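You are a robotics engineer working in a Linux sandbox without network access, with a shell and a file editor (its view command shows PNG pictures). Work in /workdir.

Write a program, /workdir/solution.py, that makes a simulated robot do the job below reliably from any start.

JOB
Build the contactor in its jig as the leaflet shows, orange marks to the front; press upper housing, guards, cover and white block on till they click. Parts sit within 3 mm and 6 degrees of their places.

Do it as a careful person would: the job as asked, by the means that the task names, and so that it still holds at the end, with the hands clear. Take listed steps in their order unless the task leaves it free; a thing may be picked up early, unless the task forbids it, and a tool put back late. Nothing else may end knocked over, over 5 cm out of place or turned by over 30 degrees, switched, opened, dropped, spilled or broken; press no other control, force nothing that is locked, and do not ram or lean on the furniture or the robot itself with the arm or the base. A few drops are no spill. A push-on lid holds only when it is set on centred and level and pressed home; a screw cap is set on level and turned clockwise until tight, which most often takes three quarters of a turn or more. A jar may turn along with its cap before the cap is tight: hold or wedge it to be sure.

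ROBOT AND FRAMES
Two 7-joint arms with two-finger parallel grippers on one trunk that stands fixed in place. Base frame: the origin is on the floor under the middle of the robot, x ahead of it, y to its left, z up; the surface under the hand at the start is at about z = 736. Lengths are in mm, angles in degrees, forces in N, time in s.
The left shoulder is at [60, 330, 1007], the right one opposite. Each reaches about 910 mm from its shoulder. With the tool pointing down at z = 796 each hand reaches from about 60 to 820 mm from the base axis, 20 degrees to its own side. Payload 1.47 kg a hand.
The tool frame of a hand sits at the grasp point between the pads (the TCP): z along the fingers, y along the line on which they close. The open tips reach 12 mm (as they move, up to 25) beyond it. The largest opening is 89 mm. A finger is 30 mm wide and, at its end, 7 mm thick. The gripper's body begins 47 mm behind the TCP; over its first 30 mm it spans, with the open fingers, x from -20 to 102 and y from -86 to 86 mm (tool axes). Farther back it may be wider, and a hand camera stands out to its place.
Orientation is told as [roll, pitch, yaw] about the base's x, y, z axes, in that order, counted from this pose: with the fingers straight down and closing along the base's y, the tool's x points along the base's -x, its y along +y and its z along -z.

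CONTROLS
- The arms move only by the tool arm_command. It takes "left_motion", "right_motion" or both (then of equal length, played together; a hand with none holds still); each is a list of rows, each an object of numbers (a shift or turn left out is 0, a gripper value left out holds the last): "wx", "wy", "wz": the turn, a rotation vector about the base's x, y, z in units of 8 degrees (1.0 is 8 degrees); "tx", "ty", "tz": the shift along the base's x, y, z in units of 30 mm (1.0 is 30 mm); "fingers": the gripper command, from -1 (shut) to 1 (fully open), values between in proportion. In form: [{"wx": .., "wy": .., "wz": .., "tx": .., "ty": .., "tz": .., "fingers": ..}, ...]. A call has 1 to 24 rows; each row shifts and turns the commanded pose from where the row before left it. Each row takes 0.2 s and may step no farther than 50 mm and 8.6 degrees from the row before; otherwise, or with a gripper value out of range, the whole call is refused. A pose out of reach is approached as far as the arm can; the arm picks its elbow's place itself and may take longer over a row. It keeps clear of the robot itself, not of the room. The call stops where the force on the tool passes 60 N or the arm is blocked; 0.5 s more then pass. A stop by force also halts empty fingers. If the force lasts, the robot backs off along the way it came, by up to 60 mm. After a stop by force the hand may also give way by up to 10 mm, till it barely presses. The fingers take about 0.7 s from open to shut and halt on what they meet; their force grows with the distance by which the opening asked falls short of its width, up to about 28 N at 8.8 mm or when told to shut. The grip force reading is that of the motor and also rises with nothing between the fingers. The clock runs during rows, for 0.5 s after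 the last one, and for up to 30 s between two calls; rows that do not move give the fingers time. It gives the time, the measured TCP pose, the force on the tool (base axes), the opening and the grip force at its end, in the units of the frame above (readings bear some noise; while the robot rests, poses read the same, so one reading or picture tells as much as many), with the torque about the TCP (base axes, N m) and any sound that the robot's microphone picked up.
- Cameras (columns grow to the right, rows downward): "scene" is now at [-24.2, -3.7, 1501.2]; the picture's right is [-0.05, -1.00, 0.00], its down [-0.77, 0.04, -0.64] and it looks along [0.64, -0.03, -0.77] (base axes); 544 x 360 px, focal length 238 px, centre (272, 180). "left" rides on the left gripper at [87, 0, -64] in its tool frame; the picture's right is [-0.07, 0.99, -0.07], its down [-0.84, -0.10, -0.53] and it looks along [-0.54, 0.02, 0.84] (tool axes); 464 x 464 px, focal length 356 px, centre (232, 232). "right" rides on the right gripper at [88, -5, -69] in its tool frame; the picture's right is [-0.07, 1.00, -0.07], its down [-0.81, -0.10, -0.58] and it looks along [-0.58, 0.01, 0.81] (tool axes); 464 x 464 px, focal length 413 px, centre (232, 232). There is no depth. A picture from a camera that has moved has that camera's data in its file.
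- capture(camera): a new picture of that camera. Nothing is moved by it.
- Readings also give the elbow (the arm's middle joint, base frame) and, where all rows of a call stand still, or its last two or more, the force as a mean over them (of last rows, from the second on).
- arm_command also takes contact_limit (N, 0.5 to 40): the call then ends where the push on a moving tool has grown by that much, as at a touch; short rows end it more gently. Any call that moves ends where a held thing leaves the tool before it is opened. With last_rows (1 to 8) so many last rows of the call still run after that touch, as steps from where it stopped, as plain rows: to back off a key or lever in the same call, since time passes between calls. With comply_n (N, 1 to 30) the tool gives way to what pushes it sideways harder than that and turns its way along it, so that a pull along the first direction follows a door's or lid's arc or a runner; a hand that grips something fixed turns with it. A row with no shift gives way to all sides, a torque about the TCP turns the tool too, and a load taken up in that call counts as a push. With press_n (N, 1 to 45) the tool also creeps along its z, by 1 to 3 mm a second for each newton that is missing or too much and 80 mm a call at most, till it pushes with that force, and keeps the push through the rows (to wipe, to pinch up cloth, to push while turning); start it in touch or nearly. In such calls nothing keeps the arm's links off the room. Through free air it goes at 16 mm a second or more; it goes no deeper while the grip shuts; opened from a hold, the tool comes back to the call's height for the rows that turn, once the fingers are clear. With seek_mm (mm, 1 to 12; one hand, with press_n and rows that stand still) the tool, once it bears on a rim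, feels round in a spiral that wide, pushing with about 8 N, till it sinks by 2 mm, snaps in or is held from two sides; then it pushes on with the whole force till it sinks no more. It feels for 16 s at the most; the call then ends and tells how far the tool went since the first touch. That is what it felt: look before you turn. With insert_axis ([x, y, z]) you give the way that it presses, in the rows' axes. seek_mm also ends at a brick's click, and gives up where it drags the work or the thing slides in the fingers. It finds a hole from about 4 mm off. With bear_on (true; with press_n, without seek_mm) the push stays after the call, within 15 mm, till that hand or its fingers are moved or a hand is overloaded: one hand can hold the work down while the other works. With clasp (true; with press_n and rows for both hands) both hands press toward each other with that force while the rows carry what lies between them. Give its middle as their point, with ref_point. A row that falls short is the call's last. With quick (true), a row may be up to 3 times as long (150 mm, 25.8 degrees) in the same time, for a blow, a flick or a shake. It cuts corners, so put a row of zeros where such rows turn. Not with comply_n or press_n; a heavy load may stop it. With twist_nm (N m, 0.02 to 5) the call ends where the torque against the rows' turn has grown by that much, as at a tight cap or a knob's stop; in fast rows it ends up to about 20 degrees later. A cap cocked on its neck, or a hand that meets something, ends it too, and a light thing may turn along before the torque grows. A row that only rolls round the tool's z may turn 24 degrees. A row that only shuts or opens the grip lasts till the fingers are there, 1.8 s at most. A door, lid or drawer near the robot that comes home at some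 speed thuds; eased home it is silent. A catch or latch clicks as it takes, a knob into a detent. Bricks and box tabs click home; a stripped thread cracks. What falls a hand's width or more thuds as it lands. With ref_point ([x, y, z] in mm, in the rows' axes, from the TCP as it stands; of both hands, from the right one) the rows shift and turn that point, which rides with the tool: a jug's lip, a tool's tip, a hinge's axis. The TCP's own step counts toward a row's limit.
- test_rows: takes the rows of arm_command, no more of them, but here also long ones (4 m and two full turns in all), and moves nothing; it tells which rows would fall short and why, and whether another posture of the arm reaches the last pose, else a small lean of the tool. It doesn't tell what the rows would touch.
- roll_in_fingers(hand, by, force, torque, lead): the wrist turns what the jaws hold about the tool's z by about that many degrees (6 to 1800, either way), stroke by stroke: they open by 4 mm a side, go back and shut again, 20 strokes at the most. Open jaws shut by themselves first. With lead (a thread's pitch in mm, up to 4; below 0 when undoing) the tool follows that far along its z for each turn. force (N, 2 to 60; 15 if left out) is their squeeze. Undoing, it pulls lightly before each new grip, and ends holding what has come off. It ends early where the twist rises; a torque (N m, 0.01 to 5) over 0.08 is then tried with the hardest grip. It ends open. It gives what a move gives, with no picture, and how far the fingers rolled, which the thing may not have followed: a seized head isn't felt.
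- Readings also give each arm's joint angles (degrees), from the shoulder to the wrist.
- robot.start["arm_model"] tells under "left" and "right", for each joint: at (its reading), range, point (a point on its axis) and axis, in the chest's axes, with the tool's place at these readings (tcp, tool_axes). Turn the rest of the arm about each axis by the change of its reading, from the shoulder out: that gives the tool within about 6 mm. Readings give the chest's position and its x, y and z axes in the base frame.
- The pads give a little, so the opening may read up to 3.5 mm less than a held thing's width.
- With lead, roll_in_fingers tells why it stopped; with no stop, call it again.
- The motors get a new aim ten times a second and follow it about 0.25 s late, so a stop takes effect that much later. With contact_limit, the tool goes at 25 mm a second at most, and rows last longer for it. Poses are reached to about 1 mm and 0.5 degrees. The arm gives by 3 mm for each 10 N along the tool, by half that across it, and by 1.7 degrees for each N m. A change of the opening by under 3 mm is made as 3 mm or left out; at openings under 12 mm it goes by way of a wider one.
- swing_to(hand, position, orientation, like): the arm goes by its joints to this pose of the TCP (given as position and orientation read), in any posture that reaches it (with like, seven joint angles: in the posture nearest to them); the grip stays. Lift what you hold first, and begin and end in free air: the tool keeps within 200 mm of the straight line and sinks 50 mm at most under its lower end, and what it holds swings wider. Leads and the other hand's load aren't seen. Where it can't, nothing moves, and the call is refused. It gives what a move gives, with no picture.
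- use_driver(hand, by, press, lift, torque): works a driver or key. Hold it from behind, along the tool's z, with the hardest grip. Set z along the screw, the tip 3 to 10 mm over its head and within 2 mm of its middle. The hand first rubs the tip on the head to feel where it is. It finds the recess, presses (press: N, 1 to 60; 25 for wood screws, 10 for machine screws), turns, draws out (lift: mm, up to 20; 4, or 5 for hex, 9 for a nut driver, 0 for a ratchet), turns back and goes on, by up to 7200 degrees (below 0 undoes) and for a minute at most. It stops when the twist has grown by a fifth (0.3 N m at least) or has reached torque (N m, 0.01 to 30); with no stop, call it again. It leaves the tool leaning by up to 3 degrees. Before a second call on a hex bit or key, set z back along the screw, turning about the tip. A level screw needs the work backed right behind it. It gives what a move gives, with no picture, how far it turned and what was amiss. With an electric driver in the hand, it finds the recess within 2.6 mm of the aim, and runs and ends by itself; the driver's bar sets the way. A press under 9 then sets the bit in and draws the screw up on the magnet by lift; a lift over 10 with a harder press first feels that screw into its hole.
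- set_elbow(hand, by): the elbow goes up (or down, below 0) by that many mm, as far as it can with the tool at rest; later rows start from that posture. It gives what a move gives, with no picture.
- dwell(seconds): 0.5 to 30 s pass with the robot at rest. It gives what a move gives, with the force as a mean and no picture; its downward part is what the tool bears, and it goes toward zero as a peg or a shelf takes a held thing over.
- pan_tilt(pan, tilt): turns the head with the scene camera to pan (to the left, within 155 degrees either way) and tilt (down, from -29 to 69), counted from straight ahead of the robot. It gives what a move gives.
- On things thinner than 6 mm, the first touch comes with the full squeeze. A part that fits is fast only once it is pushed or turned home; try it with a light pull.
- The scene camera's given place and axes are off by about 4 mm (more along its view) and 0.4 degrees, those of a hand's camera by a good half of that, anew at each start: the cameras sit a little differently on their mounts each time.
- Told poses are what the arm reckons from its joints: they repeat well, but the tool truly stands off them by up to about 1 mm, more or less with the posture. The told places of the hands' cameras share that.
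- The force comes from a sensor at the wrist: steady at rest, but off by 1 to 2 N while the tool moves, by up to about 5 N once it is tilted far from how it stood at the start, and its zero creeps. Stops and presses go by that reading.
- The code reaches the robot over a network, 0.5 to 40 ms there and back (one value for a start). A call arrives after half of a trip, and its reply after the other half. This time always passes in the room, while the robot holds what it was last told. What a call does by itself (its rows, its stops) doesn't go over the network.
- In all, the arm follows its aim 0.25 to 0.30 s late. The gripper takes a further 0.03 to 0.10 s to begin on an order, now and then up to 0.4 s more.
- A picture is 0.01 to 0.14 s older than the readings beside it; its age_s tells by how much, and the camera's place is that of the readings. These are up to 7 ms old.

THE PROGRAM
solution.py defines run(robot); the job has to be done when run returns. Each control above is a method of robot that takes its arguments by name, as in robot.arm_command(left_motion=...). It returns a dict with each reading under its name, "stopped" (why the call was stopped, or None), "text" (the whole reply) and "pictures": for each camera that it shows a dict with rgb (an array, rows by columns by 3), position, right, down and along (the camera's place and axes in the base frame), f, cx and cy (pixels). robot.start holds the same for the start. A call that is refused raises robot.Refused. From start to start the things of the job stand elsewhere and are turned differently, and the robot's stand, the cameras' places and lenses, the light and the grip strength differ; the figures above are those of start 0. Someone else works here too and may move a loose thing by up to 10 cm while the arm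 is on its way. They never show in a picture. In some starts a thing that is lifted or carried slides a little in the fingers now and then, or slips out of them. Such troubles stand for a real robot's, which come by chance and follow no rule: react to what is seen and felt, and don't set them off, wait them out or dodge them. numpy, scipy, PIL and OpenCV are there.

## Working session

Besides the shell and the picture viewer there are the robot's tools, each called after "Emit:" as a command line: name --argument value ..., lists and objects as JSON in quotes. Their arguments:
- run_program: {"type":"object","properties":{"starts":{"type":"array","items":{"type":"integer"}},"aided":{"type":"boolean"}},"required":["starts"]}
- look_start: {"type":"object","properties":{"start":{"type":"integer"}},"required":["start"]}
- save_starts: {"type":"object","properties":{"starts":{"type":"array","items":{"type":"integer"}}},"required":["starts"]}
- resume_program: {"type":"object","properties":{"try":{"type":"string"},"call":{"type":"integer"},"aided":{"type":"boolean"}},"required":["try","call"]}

Start 0 reads:
time_s: 0.0
left_position: [425.2, 181.8, 1078.5]
left_orientation: [0.0, 0.1, 0.0]
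left_force: [0.0, 0.0, 0.0]
left_ft_torque: [0.0, 0.0, 0.0]
left_grip_width: 88.7
left_grasp_force: 0.0
left_joint angles: [73.1, -23.2, -41.2, 114.9, -15.1, 83.2, -143.9]
left_elbow: [70.0, 416.1, 1292.0]
right_position: [434.1, -160.2, 1032.0]
right_orientation: [0.0, 0.0, 0.0]
right_force: [0.0, 0.0, 0.0]
right_ft_torque: [0.0, 0.0, 0.0]
right_grip_width: 88.7
right_grasp_force: 0.0
right_joint angles: [66.1, -16.8, -36.8, 119.8, -10.4, 74.1, -146.6]
right_elbow: [71.1, -383.0, 1300.1]
chest position: [0.1, -0.1, 1007.1]
chest axes: [[1.0, -0.0001, 0.0], [0.0001, 1.0, 0.0], [0.0, 0.0, 1.0]]
head pan, tilt: [-2.7, 50.0]
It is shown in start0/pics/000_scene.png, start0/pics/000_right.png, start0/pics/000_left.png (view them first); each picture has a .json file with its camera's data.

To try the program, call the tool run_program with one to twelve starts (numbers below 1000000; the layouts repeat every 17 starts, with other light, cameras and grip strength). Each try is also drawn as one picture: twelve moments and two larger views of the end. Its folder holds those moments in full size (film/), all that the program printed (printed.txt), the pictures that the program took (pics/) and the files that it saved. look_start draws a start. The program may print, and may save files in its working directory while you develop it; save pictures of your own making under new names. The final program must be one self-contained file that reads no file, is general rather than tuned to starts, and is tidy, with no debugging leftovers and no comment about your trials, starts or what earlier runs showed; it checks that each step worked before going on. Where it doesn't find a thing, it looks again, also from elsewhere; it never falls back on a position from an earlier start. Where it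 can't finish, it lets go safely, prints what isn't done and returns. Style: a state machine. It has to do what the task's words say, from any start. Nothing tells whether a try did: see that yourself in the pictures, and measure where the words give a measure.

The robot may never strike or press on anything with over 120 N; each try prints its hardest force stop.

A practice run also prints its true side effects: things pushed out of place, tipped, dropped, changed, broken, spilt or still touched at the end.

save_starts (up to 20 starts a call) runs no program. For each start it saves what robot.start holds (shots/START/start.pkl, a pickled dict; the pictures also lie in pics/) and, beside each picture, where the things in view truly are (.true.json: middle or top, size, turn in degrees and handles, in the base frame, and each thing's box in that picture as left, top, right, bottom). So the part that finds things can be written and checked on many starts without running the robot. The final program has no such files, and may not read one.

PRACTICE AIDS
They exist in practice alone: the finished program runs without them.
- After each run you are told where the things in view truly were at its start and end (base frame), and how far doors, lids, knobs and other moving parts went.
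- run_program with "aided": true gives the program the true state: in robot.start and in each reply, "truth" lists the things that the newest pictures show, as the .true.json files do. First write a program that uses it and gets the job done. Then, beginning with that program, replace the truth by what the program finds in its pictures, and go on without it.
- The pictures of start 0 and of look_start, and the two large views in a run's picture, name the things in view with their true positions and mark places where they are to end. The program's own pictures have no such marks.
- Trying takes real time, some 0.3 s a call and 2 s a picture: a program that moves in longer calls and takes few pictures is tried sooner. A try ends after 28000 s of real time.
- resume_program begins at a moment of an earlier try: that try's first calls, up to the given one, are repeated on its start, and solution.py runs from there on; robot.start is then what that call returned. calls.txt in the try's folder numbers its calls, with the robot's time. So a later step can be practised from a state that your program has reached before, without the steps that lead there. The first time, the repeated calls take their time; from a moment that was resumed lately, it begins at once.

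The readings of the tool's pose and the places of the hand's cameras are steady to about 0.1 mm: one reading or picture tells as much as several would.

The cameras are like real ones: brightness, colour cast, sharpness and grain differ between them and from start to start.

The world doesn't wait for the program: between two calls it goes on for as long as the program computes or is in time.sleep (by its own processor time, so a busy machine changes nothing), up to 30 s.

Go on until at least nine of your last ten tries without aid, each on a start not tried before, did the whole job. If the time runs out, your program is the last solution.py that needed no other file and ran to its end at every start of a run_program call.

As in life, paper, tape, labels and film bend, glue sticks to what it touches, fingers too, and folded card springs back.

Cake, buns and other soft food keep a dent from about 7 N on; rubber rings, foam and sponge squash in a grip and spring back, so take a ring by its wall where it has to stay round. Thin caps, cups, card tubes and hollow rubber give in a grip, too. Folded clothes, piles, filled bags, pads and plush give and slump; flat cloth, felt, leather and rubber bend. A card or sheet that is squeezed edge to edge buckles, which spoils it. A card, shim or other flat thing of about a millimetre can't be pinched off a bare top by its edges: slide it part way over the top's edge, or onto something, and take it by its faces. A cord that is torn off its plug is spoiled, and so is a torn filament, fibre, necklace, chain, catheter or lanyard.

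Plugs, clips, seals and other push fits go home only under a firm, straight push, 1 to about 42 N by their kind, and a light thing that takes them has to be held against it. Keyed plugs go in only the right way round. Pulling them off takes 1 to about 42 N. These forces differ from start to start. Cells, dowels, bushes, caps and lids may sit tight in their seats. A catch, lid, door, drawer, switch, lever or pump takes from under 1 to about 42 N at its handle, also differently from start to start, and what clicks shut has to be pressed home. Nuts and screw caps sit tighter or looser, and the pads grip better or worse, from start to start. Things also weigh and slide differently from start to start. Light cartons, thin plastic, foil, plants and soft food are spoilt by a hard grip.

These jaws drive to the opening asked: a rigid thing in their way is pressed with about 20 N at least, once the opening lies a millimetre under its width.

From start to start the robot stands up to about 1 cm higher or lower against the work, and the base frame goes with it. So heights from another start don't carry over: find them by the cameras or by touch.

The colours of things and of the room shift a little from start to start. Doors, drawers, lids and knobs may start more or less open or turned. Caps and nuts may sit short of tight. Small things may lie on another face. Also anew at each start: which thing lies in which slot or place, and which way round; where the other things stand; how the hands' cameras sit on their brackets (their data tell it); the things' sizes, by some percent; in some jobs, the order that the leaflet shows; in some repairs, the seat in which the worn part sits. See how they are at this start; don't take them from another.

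```bash
cd /workdir && ls -laR . | head -50 && cat start0/pics/*.json; nproc; free -g; python3 -c "import cv2, numpy, scipy; print(cv2.__version__, numpy.__version__, scipy.__version__)"; python3 --version
```

```text
.:
total 16
drwxr-xr-x  4 agent agent 4096 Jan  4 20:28 .
drwxr-xr-x 22 root  root  4096 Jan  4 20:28 ..
drwxr-xr-x  2 agent agent 4096 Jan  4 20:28 pics
drwxr-xr-x  3 agent agent 4096 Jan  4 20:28 start0

./pics:
total 8
drwxr-xr-x 2 agent agent 4096 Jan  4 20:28 .
drwxr-xr-x 4 agent agent 4096 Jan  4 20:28 ..

./start0:
total 12
drwxr-xr-x 3 agent agent 4096 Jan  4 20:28 .
drwxr-xr-x 4 agent agent 4096 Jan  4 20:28 ..
drwxr-xr-x 2 agent agent 4096 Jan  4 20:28 pics

./start0/pics:
total 892
drwxr-xr-x 2 agent agent   4096 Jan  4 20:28 .
drwxr-xr-x 3 agent agent   4096 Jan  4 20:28 ..
-rw-r--r-- 1 agent agent    194 Jan  1  1970 000_left.json
-rw-r--r-- 1 agent agent 267407 Jan  1  1970 000_left.png
-rw-r--r-- 1 agent agent    196 Jan  1  1970 000_right.json
-rw-r--r-- 1 agent agent 356000 Jan  1  1970 000_right.png
-rw-r--r-- 1 agent agent    194 Jan  1  1970 000_scene.json
-rw-r--r-- 1 agent agent 265176 Jan  1  1970 000_scene.png
{"position": [338.1, 181.6, 1143.1], "right": [0.0725, 0.995, 0.0699], "down": [0.8417, -0.0986, 0.5308], "along": [0.535, 0.0203, -0.8446], "f": 355.7, "cx": 232.0, "cy": 232.0, "age_s": 0.087}{"position": [346.3, -164.8, 1100.7], "right": [0.0718, 0.9951, 0.0669], "down": [0.8086, -0.0974, 0.5803], "along": [0.584, 0.0124, -0.8116], "f": 413.2, "cx": 232.0, "cy": 232.0, "age_s": 0.099}{"position": [-24.2, -3.7, 1501.2], "right": [-0.0468, -0.9989, 0.0], "down": [-0.765, 0.0359, -0.643], "along": [0.6423, -0.0301, -0.7659], "f": 237.6, "cx": 272.0, "cy": 180.0, "age_s": 0.075}2
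               total        used        free      shared  buff/cache   available
Mem:               3           0           3           0           0           3
Swap:              0           0           0
4.12.0 2.3.5 1.16.1
Python 3.13.15
```

View /workdir/start0/pics/000_scene.png

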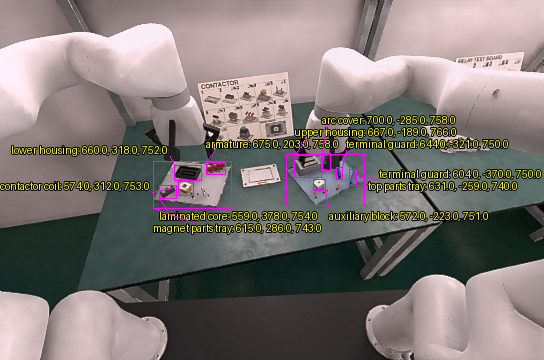

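View /workdir/start0/pics/000_right.png

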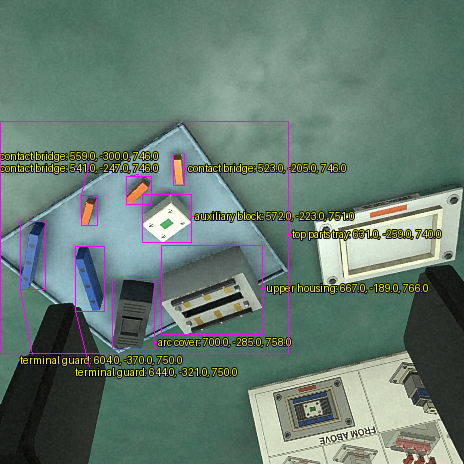

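View /workdir/start0/pics/000_left.png

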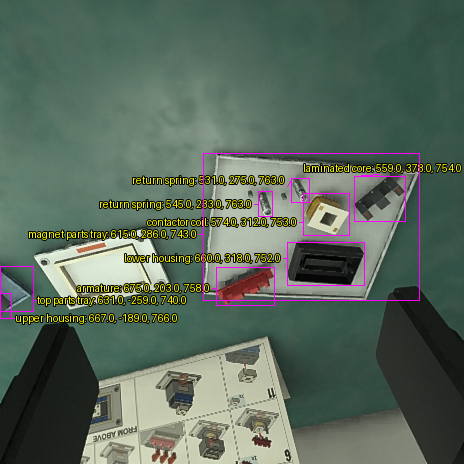

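Emit:
save_starts --starts '[0,1,2,3,4,5,6,7,8,9,10,11,12,13,14,15,16]'

```text
shots/0: start.pkl, pics/000_scene.true.json, pics/000_right.true.json, pics/000_left.true.json
shots/1: start.pkl, pics/000_scene.true.json, pics/000_right.true.json, pics/000_left.true.json
shots/2: start.pkl, pics/000_scene.true.json, pics/000_right.true.json, pics/000_left.true.json
shots/3: start.pkl, pics/000_scene.true.json, pics/000_right.true.json, pics/000_left.true.json
shots/4: start.pkl, pics/000_scene.true.json, pics/000_right.true.json, pics/000_left.true.json
shots/5: start.pkl, pics/000_scene.true.json, pics/000_right.true.json, pics/000_left.true.json
shots/6: start.pkl, pics/000_scene.true.json, pics/000_right.true.json, pics/000_left.true.json
shots/7: start.pkl, pics/000_scene.true.json, pics/000_right.true.json, pics/000_left.true.json
shots/8: start.pkl, pics/000_scene.true.json, pics/000_right.true.json, pics/000_left.true.json
shots/9: start.pkl, pics/000_scene.true.json, pics/000_right.true.json, pics/000_left.true.json
shots/10: start.pkl, pics/000_scene.true.json, pics/000_right.true.json, pics/000_left.true.json
shots/11: start.pkl, pics/000_scene.true.json, pics/000_right.true.json, pics/000_left.true.json
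shots/12: start.pkl, pics/000_scene.true.json, pics/000_right.true.json, pics/000_left.true.json
shots/13: start.pkl, pics/000_scene.true.json, pics/000_right.true.json, pics/000_left.true.json
shots/14: start.pkl, pics/000_scene.true.json, pics/000_right.true.json, pics/000_left.true.json
shots/15: start.pkl, pics/000_scene.true.json, pics/000_right.true.json, pics/000_left.true.json
shots/16: start.pkl, pics/000_scene.true.json, pics/000_right.true.json, pics/000_left.true.json
```

Emit:
look_start --start 1

```text
time_s: 0.0
left_position: [444.9, 295.5, 985.8]
left_orientation: [0.0, 0.0, 0.0]
left_force: [0.0, 0.0, 0.0]
left_ft_torque: [0.0, 0.0, 0.0]
left_grip_width: 88.9
left_grasp_force: 0.0
left_joint angles: [83.0, -44.5, -61.4, 128.2, -38.7, 79.8, -141.4]
left_elbow: [82.9, 521.9, 1233.9]
right_position: [487.4, -119.4, 984.7]
right_orientation: [0.0, 0.0, 0.0]
right_force: [0.0, 0.0, 0.0]
right_ft_torque: [0.0, 0.0, 0.0]
right_grip_width: 88.9
right_grasp_force: 0.1
right_joint angles: [19.9, 0.7, 6.4, 113.3, -0.1, 66.1, -153.7]
right_elbow: [109.8, -305.9, 1298.9]
chest position: [-0.0, 0.1, 1007.0]
chest axes: [[1.0, -0.0001, 0.0], [0.0001, 1.0, 0.0], [0.0, 0.0, 1.0]]
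head pan, tilt: [7.1, 43.3]
pictures: runs/002_start1/pics/000_scene.png, runs/002_start1/pics/000_right.png, runs/002_start1/pics/000_left.png
```

```bash
cd /workdir && ls shots/0 shots/0/pics runs/* && for c in scene left right; do echo; echo $c; cat shots/0/pics/000_$c.true.json; done; python3 -c "
import pickle
d=pickle.load(open('shots/0/start.pkl','rb'))
for k,v in d.items():
    if k=='pictures':
        for c,p in v.items(): print(c,{a:(b if a!='rgb' else b.shape) for a,b in p.items()})
    else: print(k,v)
"
```

```text
runs/002_start1:
pics

shots/0:
pics
start.pkl

shots/0/pics:
000_left.json
000_left.png
000_left.true.json
000_right.json
000_right.png
000_right.true.json
000_scene.json
000_scene.png
000_scene.true.json

scene
{"time_s": 0.0, "things": [{"name": "lower housing", "centre": [660.0, 318.0, 752.0], "size": [94.0, 57.0, 24.0], "yaw": 77.0, "tilt": 0, "foot_top_z": [739.0, 764.0], "box": [174, 165, 201, 180]}, {"name": "laminated core", "centre": [559.0, 378.0, 754.0], "size": [55.0, 14.0, 29.0], "yaw": 132.0, "tilt": 0, "foot_top_z": [739.0, 769.0], "box": [159, 185, 176, 198]}, {"name": "contactor coil", "centre": [574.0, 312.0, 753.0], "size": [35.0, 41.0, 27.0], "yaw": -26.0, "tilt": 0, "foot_top_z": [739.0, 767.0], "box": [178, 181, 193, 195]}, {"name": "return spring", "centre": [531.0, 275.0, 763.0], "size": [11.0, 11.0, 47.0], "yaw": -123.0, "tilt": 0, "foot_top_z": [739.0, 786.0]}, {"name": "return spring", "centre": [545.0, 233.0, 763.0], "size": [11.0, 11.0, 47.0], "yaw": -85.0, "tilt": 0, "foot_top_z": [739.0, 786.0]}, {"name": "armature", "centre": [675.0, 203.0, 758.0], "size": [84.0, 16.0, 38.0], "yaw": -68.0, "tilt": 0, "foot_top_z": [739.0, 777.0], "box": [206, 162, 225, 174]}, {"name": "contact bridge", "centre": [523.0, -205.0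, 746.0], "size": [8.0, 26.0, 13.0], "yaw": 86.0, "tilt": 0, "foot_top_z": [739.0, 753.0]}, {"name": "contact bridge", "centre": [541.0, -247.0, 746.0], "size": [8.0, 26.0, 13.0], "yaw": 39.0, "tilt": 0, "foot_top_z": [739.0, 753.0]}, {"name": "contact bridge", "centre": [559.0, -300.0, 746.0], "size": [8.0, 26.0, 13.0], "yaw": -117.0, "tilt": 0, "foot_top_z": [739.0, 753.0]}, {"name": "upper housing", "centre": [667.0, -189.0, 766.0], "size": [94.0, 57.0, 53.0], "yaw": 109.0, "tilt": 0, "foot_top_z": [739.0, 792.0], "box": [294, 155, 321, 177]}, {"name": "terminal guard", "centre": [604.0, -370.0, 750.0], "size": [76.0, 9.0, 22.0], "yaw": 153.0, "tilt": 0, "foot_top_z": [739.0, 762.0], "box": [349, 169, 356, 185]}, {"name": "terminal guard", "centre": [644.0, -321.0, 750.0], "size": [76.0, 9.0, 22.0], "yaw": -2.0, "tilt": 0, "foot_top_z": [739.0, 762.0], "box": [336, 167, 342, 179]}, {"name": "arc cover", "centre": [700.0, -285.0, 758.0], "size": [78.0, 35.0, 37.0], "yaw": 161.0, "tilt": 0, "foot_top_z": [739.0, 776.0], "box": [322, 153, 330, 170]}, {"name": "auxiliary block", "centre": [572.0, -223.0, 751.0], "size": [39.0, 29.0, 23.0], "yaw": 123.0, "tilt": 0, "foot_top_z": [739.0, 763.0], "box": [313, 179, 325, 190]}, {"name": "top parts tray", "centre": [631.0, -259.0, 740.0], "size": [251.0, 210.0, 9.0], "yaw": -63.0, "tilt": 0, "foot_top_z": [735.0, 745.0], "box": [286, 154, 364, 205]}, {"name": "magnet parts tray", "centre": [615.0, 286.0, 743.0], "size": [253.0, 214.0, 16.0], "yaw": -101.0, "tilt": 0, "foot_top_z": [735.0, 751.0], "box": [153, 161, 231, 208]}]}
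left
{"time_s": 0.0, "things": [{"name": "lower housing", "centre": [660.0, 318.0, 752.0], "size": [94.0, 57.0, 24.0], "yaw": 77.0, "tilt": 0, "foot_top_z": [739.0, 764.0], "box": [287, 242, 364, 285]}, {"name": "laminated core", "centre": [559.0, 378.0, 754.0], "size": [55.0, 14.0, 29.0], "yaw": 132.0, "tilt": 0, "foot_top_z": [739.0, 769.0], "box": [354, 176, 405, 221]}, {"name": "contactor coil", "centre": [574.0, 312.0, 753.0], "size": [35.0, 41.0, 27.0], "yaw": -26.0, "tilt": 0, "foot_top_z": [739.0, 767.0], "box": [303, 193, 349, 235]}, {"name": "return spring", "centre": [531.0, 275.0, 763.0], "size": [11.0, 11.0, 47.0], "yaw": -123.0, "tilt": 0, "foot_top_z": [739.0, 786.0], "box": [291, 178, 309, 202]}, {"name": "return spring", "centre": [545.0, 233.0, 763.0], "size": [11.0, 11.0, 47.0], "yaw": -85.0, "tilt": 0, "foot_top_z": [739.0, 786.0], "box": [258, 191, 272, 216]}, {"name": "armature", "centre": [675.0, 203.0, 758.0], "size": [84.0, 16.0, 38.0], "yaw": -68.0, "tilt": 0, "foot_top_z": [739.0, 777.0], "box": [216, 267, 274, 305]}, {"name": "contact bridge", "centre": [523.0, -205.0, 746.0], "size": [8.0, 26.0, 13.0], "yaw": 86.0, "tilt": 0, "foot_top_z": [739.0, 753.0]}, {"name": "contact bridge", "centre": [541.0, -247.0, 746.0], "size": [8.0, 26.0, 13.0], "yaw": 39.0, "tilt": 0, "foot_top_z": [739.0, 753.0]}, {"name": "contact bridge", "centre": [559.0, -300.0, 746.0], "size": [8.0, 26.0, 13.0], "yaw": -117.0, "tilt": 0, "foot_top_z": [739.0, 753.0]}, {"name": "upper housing", "centre": [667.0, -189.0, 766.0], "size": [94.0, 57.0, 53.0], "yaw": 109.0, "tilt": 0, "foot_top_z": [739.0, 792.0], "box": [0, 293, 11, 318]}, {"name": "terminal guard", "centre": [604.0, -370.0, 750.0], "size": [76.0, 9.0, 22.0], "yaw": 153.0, "tilt": 0, "foot_top_z": [739.0, 762.0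]}, {"name": "terminal guard", "centre": [644.0, -321.0, 750.0], "size": [76.0, 9.0, 22.0], "yaw": -2.0, "tilt": 0, "foot_top_z": [739.0, 762.0]}, {"name": "arc cover", "centre": [700.0, -285.0, 758.0], "size": [78.0, 35.0, 37.0], "yaw": 161.0, "tilt": 0, "foot_top_z": [739.0, 776.0]}, {"name": "auxiliary block", "centre": [572.0, -223.0, 751.0], "size": [39.0, 29.0, 23.0], "yaw": 123.0, "tilt": 0, "foot_top_z": [739.0, 763.0]}, {"name": "top parts tray", "centre": [631.0, -259.0, 740.0], "size": [251.0, 210.0, 9.0], "yaw": -63.0, "tilt": 0, "foot_top_z": [735.0, 745.0], "box": [0, 266, 33, 311]}, {"name": "magnet parts tray", "centre": [615.0, 286.0, 743.0], "size": [253.0, 214.0, 16.0], "yaw": -101.0, "tilt": 0, "foot_top_z": [735.0, 751.0], "box": [203, 153, 419, 300]}]}
right
{"time_s": 0.0, "things": [{"name": "lower housing", "centre": [660.0, 318.0, 752.0], "size": [94.0, 57.0, 24.0], "yaw": 77.0, "tilt": 0, "foot_top_z": [739.0, 764.0]}, {"name": "laminated core", "centre": [559.0, 378.0, 754.0], "size": [55.0, 14.0, 29.0], "yaw": 132.0, "tilt": 0, "foot_top_z": [739.0, 769.0]}, {"name": "contactor coil", "centre": [574.0, 312.0, 753.0], "size": [35.0, 41.0, 27.0], "yaw": -26.0, "tilt": 0, "foot_top_z": [739.0, 767.0]}, {"name": "return spring", "centre": [531.0, 275.0, 763.0], "size": [11.0, 11.0, 47.0], "yaw": -123.0, "tilt": 0, "foot_top_z": [739.0, 786.0]}, {"name": "return spring", "centre": [545.0, 233.0, 763.0], "size": [11.0, 11.0, 47.0], "yaw": -85.0, "tilt": 0, "foot_top_z": [739.0, 786.0]}, {"name": "armature", "centre": [675.0, 203.0, 758.0], "size": [84.0, 16.0, 38.0], "yaw": -68.0, "tilt": 0, "foot_top_z": [739.0, 777.0]}, {"name": "contact bridge", "centre": [523.0, -205.0, 746.0], "size": [8.0, 26.0, 13.0], "yaw": 86.0, "tilt": 0, "foot_top_z": [739.0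, 753.0], "box": [173, 153, 184, 185]}, {"name": "contact bridge", "centre": [541.0, -247.0, 746.0], "size": [8.0, 26.0, 13.0], "yaw": 39.0, "tilt": 0, "foot_top_z": [739.0, 753.0], "box": [126, 176, 151, 204]}, {"name": "contact bridge", "centre": [559.0, -300.0, 746.0], "size": [8.0, 26.0, 13.0], "yaw": -117.0, "tilt": 0, "foot_top_z": [739.0, 753.0], "box": [81, 195, 97, 225]}, {"name": "upper housing", "centre": [667.0, -189.0, 766.0], "size": [94.0, 57.0, 53.0], "yaw": 109.0, "tilt": 0, "foot_top_z": [739.0, 792.0], "box": [161, 245, 262, 334]}, {"name": "terminal guard", "centre": [604.0, -370.0, 750.0], "size": [76.0, 9.0, 22.0], "yaw": 153.0, "tilt": 0, "foot_top_z": [739.0, 762.0], "box": [20, 221, 45, 289]}, {"name": "terminal guard", "centre": [644.0, -321.0, 750.0], "size": [76.0, 9.0, 22.0], "yaw": -2.0, "tilt": 0, "foot_top_z": [739.0, 762.0], "box": [75, 246, 104, 311]}, {"name": "arc cover", "centre": [700.0, -285.0, 758.0], "size": [78.0, 35.0, 37.0], "yaw": 161.0, "tilt": 0, "foot_top_z": [739.0, 776.0], "box": [112, 279, 154, 349]}, {"name": "auxiliary block", "centre": [572.0, -223.0, 751.0], "size": [39.0, 29.0, 23.0], "yaw": 123.0, "tilt": 0, "foot_top_z": [739.0, 763.0], "box": [142, 194, 191, 242]}, {"name": "top parts tray", "centre": [631.0, -259.0, 740.0], "size": [251.0, 210.0, 9.0], "yaw": -63.0, "tilt": 0, "foot_top_z": [735.0, 745.0], "box": [0, 121, 288, 353]}, {"name": "magnet parts tray", "centre": [615.0, 286.0, 743.0], "size": [253.0, 214.0, 16.0], "yaw": -101.0, "tilt": 0, "foot_top_z": [735.0, 751.0]}]}stopped None
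text time_s: 0.0
left_position: [425.2, 181.8, 1078.5]
left_orientation: [0.0, 0.1, 0.0]
left_force: [0.0, 0.0, 0.0]
left_ft_torque: [0.0, 0.0, 0.0]
left_grip_width: 88.7
left_grasp_force: 0.0
left_joint angles: [73.1, -23.2, -41.2, 114.9, -15.1, 83.2, -143.9]
left_elbow: [70.0, 416.1, 1292.0]
right_position: [434.1, -160.2, 1032.0]
right_orientation: [0.0, 0.0, 0.0]
right_force: [0.0, 0.0, 0.0]
right_ft_torque: [0.0, 0.0, 0.0]
right_grip_width: 88.7
right_grasp_force: 0.0
right_joint angles: [66.1, -16.8, -36.8, 119.8, -10.4, 74.1, -146.6]
right_elbow: [71.1, -383.0, 1300.1]
chest position: [0.1, -0.1, 1007.1]
chest axes: [[1.0, -0.0001, 0.0], [0.0001, 1.0, 0.0], [0.0, 0.0, 1.0]]
head pan, tilt: [-2.7, 50.0]
time_s 0.0
left_position [425.2, 181.8, 1078.5]
left_orientation [0.0, 0.1, 0.0]
left_force [0.0, 0.0, 0.0]
left_ft_torque [0.0, 0.0, 0.0]
left_grip_width 88.7
left_grasp_force 0.0
left_joint angles [73.1, -23.2, -41.2, 114.9, -15.1, 83.2, -143.9]
left_elbow [70.0, 416.1, 1292.0]
right_position [434.1, -160.2, 1032.0]
right_orientation [0.0, 0.0, 0.0]
right_force [0.0, 0.0, 0.0]
right_ft_torque [0.0, 0.0, 0.0]
right_grip_width 88.7
right_grasp_force 0.0
right_joint angles [66.1, -16.8, -36.8, 119.8, -10.4, 74.1, -146.6]
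right_elbow [71.1, -383.0, 1300.1]
chest position [0.1, -0.1, 1007.1]
chest axes [[1.0, -0.0001, 0.0], [0.0001, 1.0, 0.0], [0.0, 0.0, 1.0]]
head pan, tilt [-2.7, 50.0]
scene {'position': array([ -24.2,   -3.7, 1501.2]), 'right': array([-0.0468, -0.9989,  0.    ]), 'down': array([-0.765 ,  0.0359, -0.643 ]), 'along': array([ 0.6423, -0.0301, -0.7659]), 'f': 237.6, 'cx': 272.0, 'cy': 180.0, 'age_s': 0.075, 'rgb': (360, 544, 3)}
right {'position': array([ 346.3, -164.8, 1100.7]), 'right': array([0.0718, 0.9951, 0.0669]), 'down': array([ 0.8086, -0.0974,  0.5803]), 'along': array([ 0.584 ,  0.0124, -0.8116]), 'f': 413.2, 'cx': 232.0, 'cy': 232.0, 'age_s': 0.099, 'rgb': (464, 464, 3)}
left {'position': array([ 338.1,  181.6, 1143.1]), 'right': array([0.0725, 0.995 , 0.0699]), 'down': array([ 0.8417, -0.0986,  0.5308]), 'along': array([ 0.535 ,  0.0203, -0.8446]), 'f': 355.7, 'cx': 232.0, 'cy': 232.0, 'age_s': 0.087, 'rgb': (464, 464, 3)}
arm_model {'left': {'at': [73.08, -23.18, -41.21, 114.95, -15.13, 83.21, -143.93], 'range': [[-175.0, 175.0], [-116.0, 118.0], [-175.0, 175.0], [-3.0, 181.0], [-175.0, 175.0], [-95.0, 178.0], [-175.0, 175.0]], 'point': [[60.0, 330.0, 0.0], [60.0, 330.0, 0.0], [26.4, 440.3, 269.4], [70.1, 415.7, 284.9], [364.0, 226.4, 318.3], [364.0, 226.4, 318.3], [425.3, 181.7, 221.3]], 'axis': [[0.0, 0.0, -1.0], [0.9567, 0.291, 0.0], [0.1145, -0.3765, -0.9193], [0.5435, 0.7983, -0.2593], [-0.8023, 0.5849, 0.1192], [0.5891, 0.808, -0.0002], [0.001, -0.0005, 1.0]], 'slides': [False, False, False, False, False, False, False], 'tcp': [425.2, 181.8, 71.5], 'tool_axes': [[-1.0, 0.0004, 0.001], [0.0004, 1.0, 0.0005], [-0.001, 0.0005, -1.0]]}, 'right': {'at': [66.14, -16.82, -36.77, 119.81, -10.38, 74.07, -146.58], 'range': [[-175.0, 175.0], [-116.0, 118.0], [-175.0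, 175.0], [-3.0, 181.0], [-175.0, 175.0], [-95.0, 178.0], [-175.0, 175.0]], 'point': [[60.0, -330.0, 0.0], [60.0, -330.0, 0.0], [25.7, -407.6, 280.5], [70.7, -383.4, 292.6], [370.7, -202.1, 271.9], [370.7, -202.1, 271.9], [434.1, -160.2, 174.8]], 'axis': [[0.0, 0.0, 1.0], [-0.9145, 0.4045, 0.0], [-0.1171, -0.2647, 0.9572], [-0.5008, 0.848, 0.1732], [0.8023, 0.5299, -0.2747], [-0.5511, 0.8344, 0.0], [-0.0001, -0.0001, -1.0]], 'slides': [False, False, False, False, False, False, False], 'tcp': [434.1, -160.2, 25.0], 'tool_axes': [[-1.0, -0.0004, 0.0001], [-0.0004, 1.0, -0.0001], [-0.0001, -0.0001, -1.0]]}}
```

View /workdir/runs/002_start1/pics/000_scene.png

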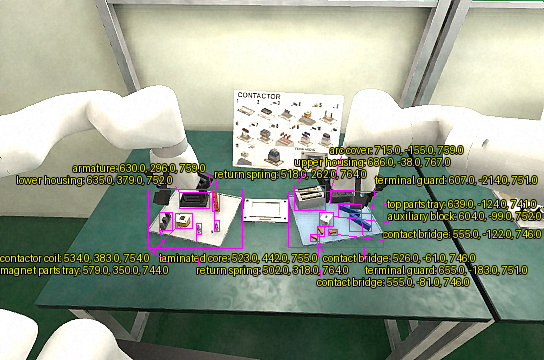

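```bash
cd /workdir && mkdir -p dev view && cat > dev/survey.py <<'E'
import json,pickle,numpy as np,cv2
for s in range(17):
    t=json.load(open(f'shots/{s}/pics/000_scene.true.json'))
    d=pickle.load(open(f'shots/{s}/start.pkl','rb'))
    print('==',s,d['left_position'],d['right_position'],d['head pan, tilt'],[round(d['pictures'][c]['f']) for c in ('scene','left','right')])
    for th in t['things']:
        print('  ',th['name'].ljust(18),th['centre'],th['size'],th['yaw'],th['tilt'],th['foot_top_z'])
ims=[pickle.load(open(f'shots/{s}/start.pkl','rb'))['pictures']['scene']['rgb'] for s in range(17)]
ims.append(ims[0]*0)
for k in range(2):
    g=np.vstack([np.hstack(ims[k*9+r*3:k*9+r*3+3]) for r in range(3)])
    cv2.imwrite(f'view/scenes{k}.png',g[...,::-1])
E
python3 dev/survey.py > dev/survey.txt; head -70 dev/survey.txt; grep == dev/survey.txt; grep tray dev/survey.txt
```

```text
== 0 [425.2, 181.8, 1078.5] [434.1, -160.2, 1032.0] [-2.7, 50.0] [238, 356, 413]
   lower housing      [660.0, 318.0, 752.0] [94.0, 57.0, 24.0] 77.0 0 [739.0, 764.0]
   laminated core     [559.0, 378.0, 754.0] [55.0, 14.0, 29.0] 132.0 0 [739.0, 769.0]
   contactor coil     [574.0, 312.0, 753.0] [35.0, 41.0, 27.0] -26.0 0 [739.0, 767.0]
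   return spring      [531.0, 275.0, 763.0] [11.0, 11.0, 47.0] -123.0 0 [739.0, 786.0]
   return spring      [545.0, 233.0, 763.0] [11.0, 11.0, 47.0] -85.0 0 [739.0, 786.0]
   armature           [675.0, 203.0, 758.0] [84.0, 16.0, 38.0] -68.0 0 [739.0, 777.0]
   contact bridge     [523.0, -205.0, 746.0] [8.0, 26.0, 13.0] 86.0 0 [739.0, 753.0]
   contact bridge     [541.0, -247.0, 746.0] [8.0, 26.0, 13.0] 39.0 0 [739.0, 753.0]
   contact bridge     [559.0, -300.0, 746.0] [8.0, 26.0, 13.0] -117.0 0 [739.0, 753.0]
   upper housing      [667.0, -189.0, 766.0] [94.0, 57.0, 53.0] 109.0 0 [739.0, 792.0]
   terminal guard     [604.0, -370.0, 750.0] [76.0, 9.0, 22.0] 153.0 0 [739.0, 762.0]
   terminal guard     [644.0, -321.0, 750.0] [76.0, 9.0, 22.0] -2.0 0 [739.0, 762.0]
   arc cover          [700.0, -285.0, 758.0] [78.0, 35.0, 37.0] 161.0 0 [739.0, 776.0]
   auxiliary block    [572.0, -223.0, 751.0] [39.0, 29.0, 23.0] 123.0 0 [739.0, 763.0]
   top parts tray     [631.0, -259.0, 740.0] [251.0, 210.0, 9.0] -63.0 0 [735.0, 745.0]
   magnet parts tray  [615.0, 286.0, 743.0] [253.0, 214.0, 16.0] -101.0 0 [735.0, 751.0]
== 1 [444.9, 295.5, 985.8] [487.4, -119.4, 984.7] [7.1, 43.3] [281, 345, 429]
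   lower housing      [635.0, 379.0, 752.0] [96.0, 58.0, 25.0] 96.0 0 [740.0, 765.0]
   laminated core     [523.0, 442.0, 755.0] [56.0, 14.0, 30.0] 0.0 0 [740.0, 770.0]
   contactor coil     [534.0, 383.0, 754.0] [36.0, 42.0, 28.0] 175.0 0 [740.0, 768.0]
   return spring      [502.0, 318.0, 764.0] [11.0, 11.0, 48.0] -106.0 0 [740.0, 788.0]
   return spring      [518.0, 262.0, 764.0] [11.0, 11.0, 48.0] 46.0 0 [740.0, 788.0]
   armature           [630.0, 296.0, 759.0] [86.0, 16.0, 38.0] 21.0 0 [740.0, 778.0]
   contact bridge     [526.0, -61.0, 746.0] [8.0, 27.0, 14.0] 156.0 0 [740.0, 753.0]
   contact bridge     [555.0, -81.0, 746.0] [8.0, 27.0, 14.0] -60.0 0 [740.0, 753.0]
   contact bridge     [555.0, -122.0, 746.0] [8.0, 27.0, 14.0] 23.0 0 [740.0, 753.0]
   upper housing      [686.0, -38.0, 767.0] [96.0, 58.0, 54.0] 111.0 0 [740.0, 794.0]
   terminal guard     [607.0, -214.0, 751.0] [78.0, 9.0, 23.0] 53.0 0 [740.0, 763.0]
   terminal guard     [655.0, -183.0, 751.0] [78.0, 9.0, 23.0] -112.0 0 [740.0, 763.0]
   arc cover          [715.0, -155.0, 759.0] [80.0, 36.0, 38.0] 101.0 0 [740.0, 778.0]
   auxiliary block    [604.0, -99.0, 752.0] [40.0, 30.0, 24.0] -25.0 0 [740.0, 764.0]
   magnet parts tray  [579.0, 350.0, 744.0] [260.0, 220.0, 16.0] -97.0 0 [736.0, 752.0]
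   top parts tray     [639.0, -124.0, 741.0] [275.0, 223.0, 9.0] -72.0 0 [736.0, 745.0]
== 2 [383.1, 82.4, 1064.7] [504.3, -261.4, 992.6] [-13.8, 51.2] [275, 362, 360]
   lower housing      [653.0, -327.0, 756.0] [93.0, 56.0, 24.0] -95.0 0 [744.0, 768.0]
   laminated core     [504.0, -342.0, 759.0] [54.0, 14.0, 29.0] 62.0 0 [744.0, 773.0]
   contactor coil     [540.0, -365.0, 758.0] [35.0, 40.0, 27.0] 164.0 0 [744.0, 771.0]
   return spring      [524.0, -462.0, 767.0] [11.0, 11.0, 47.0] -36.0 0 [744.0, 791.0]
   return spring      [561.0, -466.0, 767.0] [11.0, 11.0, 47.0] -83.0 0 [744.0, 791.0]
   armature           [674.0, -441.0, 763.0] [83.0, 16.0, 37.0] 99.0 0 [744.0, 781.0]
   contact bridge     [506.0, 203.0, 751.0] [8.0, 26.0, 13.0] -57.0 0 [744.0, 757.0]
   contact bridge     [496.0, 148.0, 751.0] [8.0, 26.0, 13.0] -96.0 0 [744.0, 757.0]
   contact bridge     [496.0, 111.0, 751.0] [8.0, 26.0, 13.0] 86.0 0 [744.0, 757.0]
   upper housing      [636.0, 148.0, 770.0] [93.0, 56.0, 52.0] 109.0 0 [744.0, 796.0]
   terminal guard     [516.0, 12.0, 755.0] [76.0, 9.0, 22.0] 31.0 0 [744.0, 766.0]
   terminal guard     [572.0, 39.0, 755.0] [76.0, 9.0, 22.0] 89.0 0 [744.0, 766.0]
   arc cover          [639.0, 17.0, 763.0] [78.0, 35.0, 37.0] -90.0 0 [744.0, 781.0]
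   auxiliary block    [567.0, 128.0, 756.0] [39.0, 29.0, 23.0] -163.0 0 [744.0, 767.0]
   magnet parts tray  [592.0, -396.0, 748.0] [252.0, 214.0, 16.0] -85.0 0 [740.0, 756.0]
   top parts tray     [583.0, 95.0, 745.0] [248.0, 223.0, 10.0] -90.0 0 [740.0, 750.0]
== 3 [490.2, 175.9, 986.8] [435.8, -156.5, 1016.4] [-6.3, 49.8] [257, 406, 352]
   lower housing      [599.0, -321.0, 757.0] [93.0, 56.0, 24.0] -65.0 0 [745.0, 769.0]
   laminated core     [698.0, -345.0, 759.0] [54.0, 14.0, 29.0] 168.0 0 [745.0, 774.0]
   contactor coil     [695.0, -270.0, 758.0] [35.0, 40.0, 27.0] -19.0 0 [745.0, 772.0]
   return spring      [715.0, -238.0, 768.0] [11.0, 11.0, 47.0] 93.0 0 [745.0, 791.0]
   return spring      [716.0, -171.0, 768.0] [11.0, 11.0, 47.0] -143.0 0 [745.0, 791.0]
   armature           [571.0, -227.0, 764.0] [84.0, 16.0, 37.0] -159.0 0 [745.0, 782.0]
   contact bridge     [750.0, 129.0, 752.0] [8.0, 26.0, 13.0] 55.0 0 [745.0, 758.0]
   contact bridge     [746.0, 188.0, 752.0] [8.0, 26.0, 13.0] -98.0 0 [745.0, 758.0]
   contact bridge     [704.0, 212.0, 752.0] [8.0, 26.0, 13.0] 24.0 0 [745.0, 758.0]
   upper housing      [629.0, 128.0, 771.0] [93.0, 56.0, 52.0] -79.0 0 [745.0, 797.0]
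   terminal guard     [682.0, 308.0, 756.0] [76.0, 9.0, 22.0] 56.0 0 [745.0, 767.0]
   terminal guard     [641.0, 260.0, 756.0] [76.0, 9.0, 22.0] -66.0 0 [745.0, 767.0]
   arc cover          [575.0, 234.0, 763.0] [78.0, 35.0, 37.0] -57.0 0 [745.0, 782.0]
   auxiliary block    [693.0, 152.0, 757.0] [39.0, 29.0, 23.0] -108.0 0 [745.0, 768.0]
   top parts tray     [659.0, 206.0, 746.0] [249.0, 205.0, 10.0] 110.0 0 [741.0, 751.0]
   magnet parts tray  [650.0, -274.0, 749.0] [253.0, 214.0, 16.0] 96.0 0 [741.0, 757.0]
== 4 [409.3, 215.7, 1037.3] [432.4, -164.3, 1072.3] [1.7, 49.3] [248, 356, 357]
   lower housing      [663.0, 313.0, 750.0] [94.0, 57.0, 25.0] -100.0 0 [738.0, 763.0]
== 0 [425.2, 181.8, 1078.5] [434.1, -160.2, 1032.0] [-2.7, 50.0] [238, 356, 413]
== 1 [444.9, 295.5, 985.8] [487.4, -119.4, 984.7] [7.1, 43.3] [281, 345, 429]
== 2 [383.1, 82.4, 1064.7] [504.3, -261.4, 992.6] [-13.8, 51.2] [275, 362, 360]
== 3 [490.2, 175.9, 986.8] [435.8, -156.5, 1016.4] [-6.3, 49.8] [257, 406, 352]
== 4 [409.3, 215.7, 1037.3] [432.4, -164.3, 1072.3] [1.7, 49.3] [248, 356, 357]
== 5 [459.8, 210.4, 986.3] [454.9, -662.3, 1089.1] [-4.3, 51.9] [227, 394, 380]
== 6 [468.5, 198.6, 993.3] [441.5, -138.7, 1054.5] [-1.2, 53.3] [237, 428, 352]
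== 7 [460.0, 271.1, 1007.0] [383.1, -567.1, 1080.8] [-4.6, 52.8] [239, 381, 379]
== 8 [432.0, 166.5, 1015.1] [426.0, -181.9, 1031.1] [-1.0, 52.7] [208, 367, 365]
== 9 [420.3, 194.3, 1061.4] [480.7, -116.6, 998.2] [4.7, 52.8] [263, 348, 412]
== 10 [403.6, 226.8, 1036.0] [434.5, -158.9, 1008.1] [10.4, 40.0] [271, 376, 405]
== 11 [391.8, 246.7, 1079.7] [439.4, -147.0, 1039.6] [2.9, 51.3] [219, 358, 414]
== 12 [390.4, 248.4, 1092.6] [469.3, -644.2, 990.6] [-1.6, 50.9] [206, 411, 427]
== 13 [432.5, 165.6, 1036.2] [450.1, -668.1, 1001.4] [-2.3, 49.3] [213, 386, 426]
== 14 [412.1, 210.8, 1048.1] [413.6, -207.9, 1033.5] [-0.1, 51.2] [220, 386, 379]
== 15 [375.7, 110.3, 1093.9] [479.3, -234.3, 992.1] [-6.6, 50.7] [249, 405, 362]
== 16 [377.4, 268.6, 1091.1] [381.0, -91.7, 1067.7] [6.3, 52.8] [222, 371, 403]
   top parts tray     [631.0, -259.0, 740.0] [251.0, 210.0, 9.0] -63.0 0 [735.0, 745.0]
   magnet parts tray  [615.0, 286.0, 743.0] [253.0, 214.0, 16.0] -101.0 0 [735.0, 751.0]
   magnet parts tray  [579.0, 350.0, 744.0] [260.0, 220.0, 16.0] -97.0 0 [736.0, 752.0]
   top parts tray     [639.0, -124.0, 741.0] [275.0, 223.0, 9.0] -72.0 0 [736.0, 745.0]
   magnet parts tray  [592.0, -396.0, 748.0] [252.0, 214.0, 16.0] -85.0 0 [740.0, 756.0]
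   top parts tray     [583.0, 95.0, 745.0] [248.0, 223.0, 10.0] -90.0 0 [740.0, 750.0]
   top parts tray     [659.0, 206.0, 746.0] [249.0, 205.0, 10.0] 110.0 0 [741.0, 751.0]
   magnet parts tray  [650.0, -274.0, 749.0] [253.0, 214.0, 16.0] 96.0 0 [741.0, 757.0]
   magnet parts tray  [630.0, 261.0, 742.0] [256.0, 216.0, 16.0] -85.0 0 [734.0, 750.0]
   top parts tray     [646.0, -224.0, 739.0] [273.0, 222.0, 10.0] -71.0 0 [734.0, 744.0]
   top parts tray     [612.0, 256.0, 748.0] [247.0, 237.0, 10.0] -100.0 0 [743.0, 754.0]
   top parts tray     [552.0, 204.0, 752.0] [241.0, 215.0, 10.0] 63.0 0 [747.0, 756.0]
   magnet parts tray  [494.0, -259.0, 754.0] [257.0, 217.0, 16.0] 54.0 0 [747.0, 762.0]
   top parts tray     [562.0, 235.0, 745.0] [274.0, 230.0, 11.0] -64.0 0 [740.0, 751.0]
   top parts tray     [571.0, 205.0, 744.0] [270.0, 235.0, 11.0] 80.0 0 [739.0, 750.0]
   magnet parts tray  [528.0, -321.0, 747.0] [251.0, 212.0, 15.0] 107.0 0 [739.0, 754.0]
   magnet parts tray  [609.0, -286.0, 740.0] [248.0, 210.0, 15.0] -73.0 0 [733.0, 748.0]
   top parts tray     [512.0, 249.0, 738.0] [255.0, 232.0, 9.0] -79.0 0 [733.0, 742.0]
   top parts tray     [649.0, -236.0, 741.0] [281.0, 220.0, 10.0] -89.0 0 [735.0, 746.0]
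   magnet parts tray  [633.0, 311.0, 743.0] [254.0, 215.0, 16.0] -75.0 0 [735.0, 751.0]
   magnet parts tray  [639.0, -238.0, 754.0] [241.0, 204.0, 15.0] 95.0 0 [746.0, 761.0]
   top parts tray     [582.0, 315.0, 751.0] [265.0, 222.0, 9.0] 115.0 0 [746.0, 756.0]
   top parts tray     [592.0, 303.0, 754.0] [264.0, 206.0, 10.0] 102.0 0 [749.0, 759.0]
   top parts tray     [587.0, 249.0, 747.0] [265.0, 213.0, 10.0] 102.0 0 [742.0, 752.0]
   top parts tray     [572.0, -267.0, 738.0] [271.0, 204.0, 11.0] -110.0 0 [733.0, 743.0]
   magnet parts tray  [595.0, 305.0, 740.0] [247.0, 209.0, 15.0] -76.0 0 [733.0, 748.0]
   magnet parts tray  [564.0, -358.0, 755.0] [248.0, 210.0, 15.0] -61.0 0 [747.0, 762.0]
   top parts tray     [600.0, 183.0, 752.0] [246.0, 205.0, 9.0] -150.0 0 [747.0, 757.0]
   magnet parts tray  [506.0, -265.0, 750.0] [260.0, 220.0, 16.0] -106.0 0 [742.0, 758.0]
   top parts tray     [579.0, 298.0, 747.0] [248.0, 216.0, 10.0] -118.0 0 [742.0, 752.0]
```

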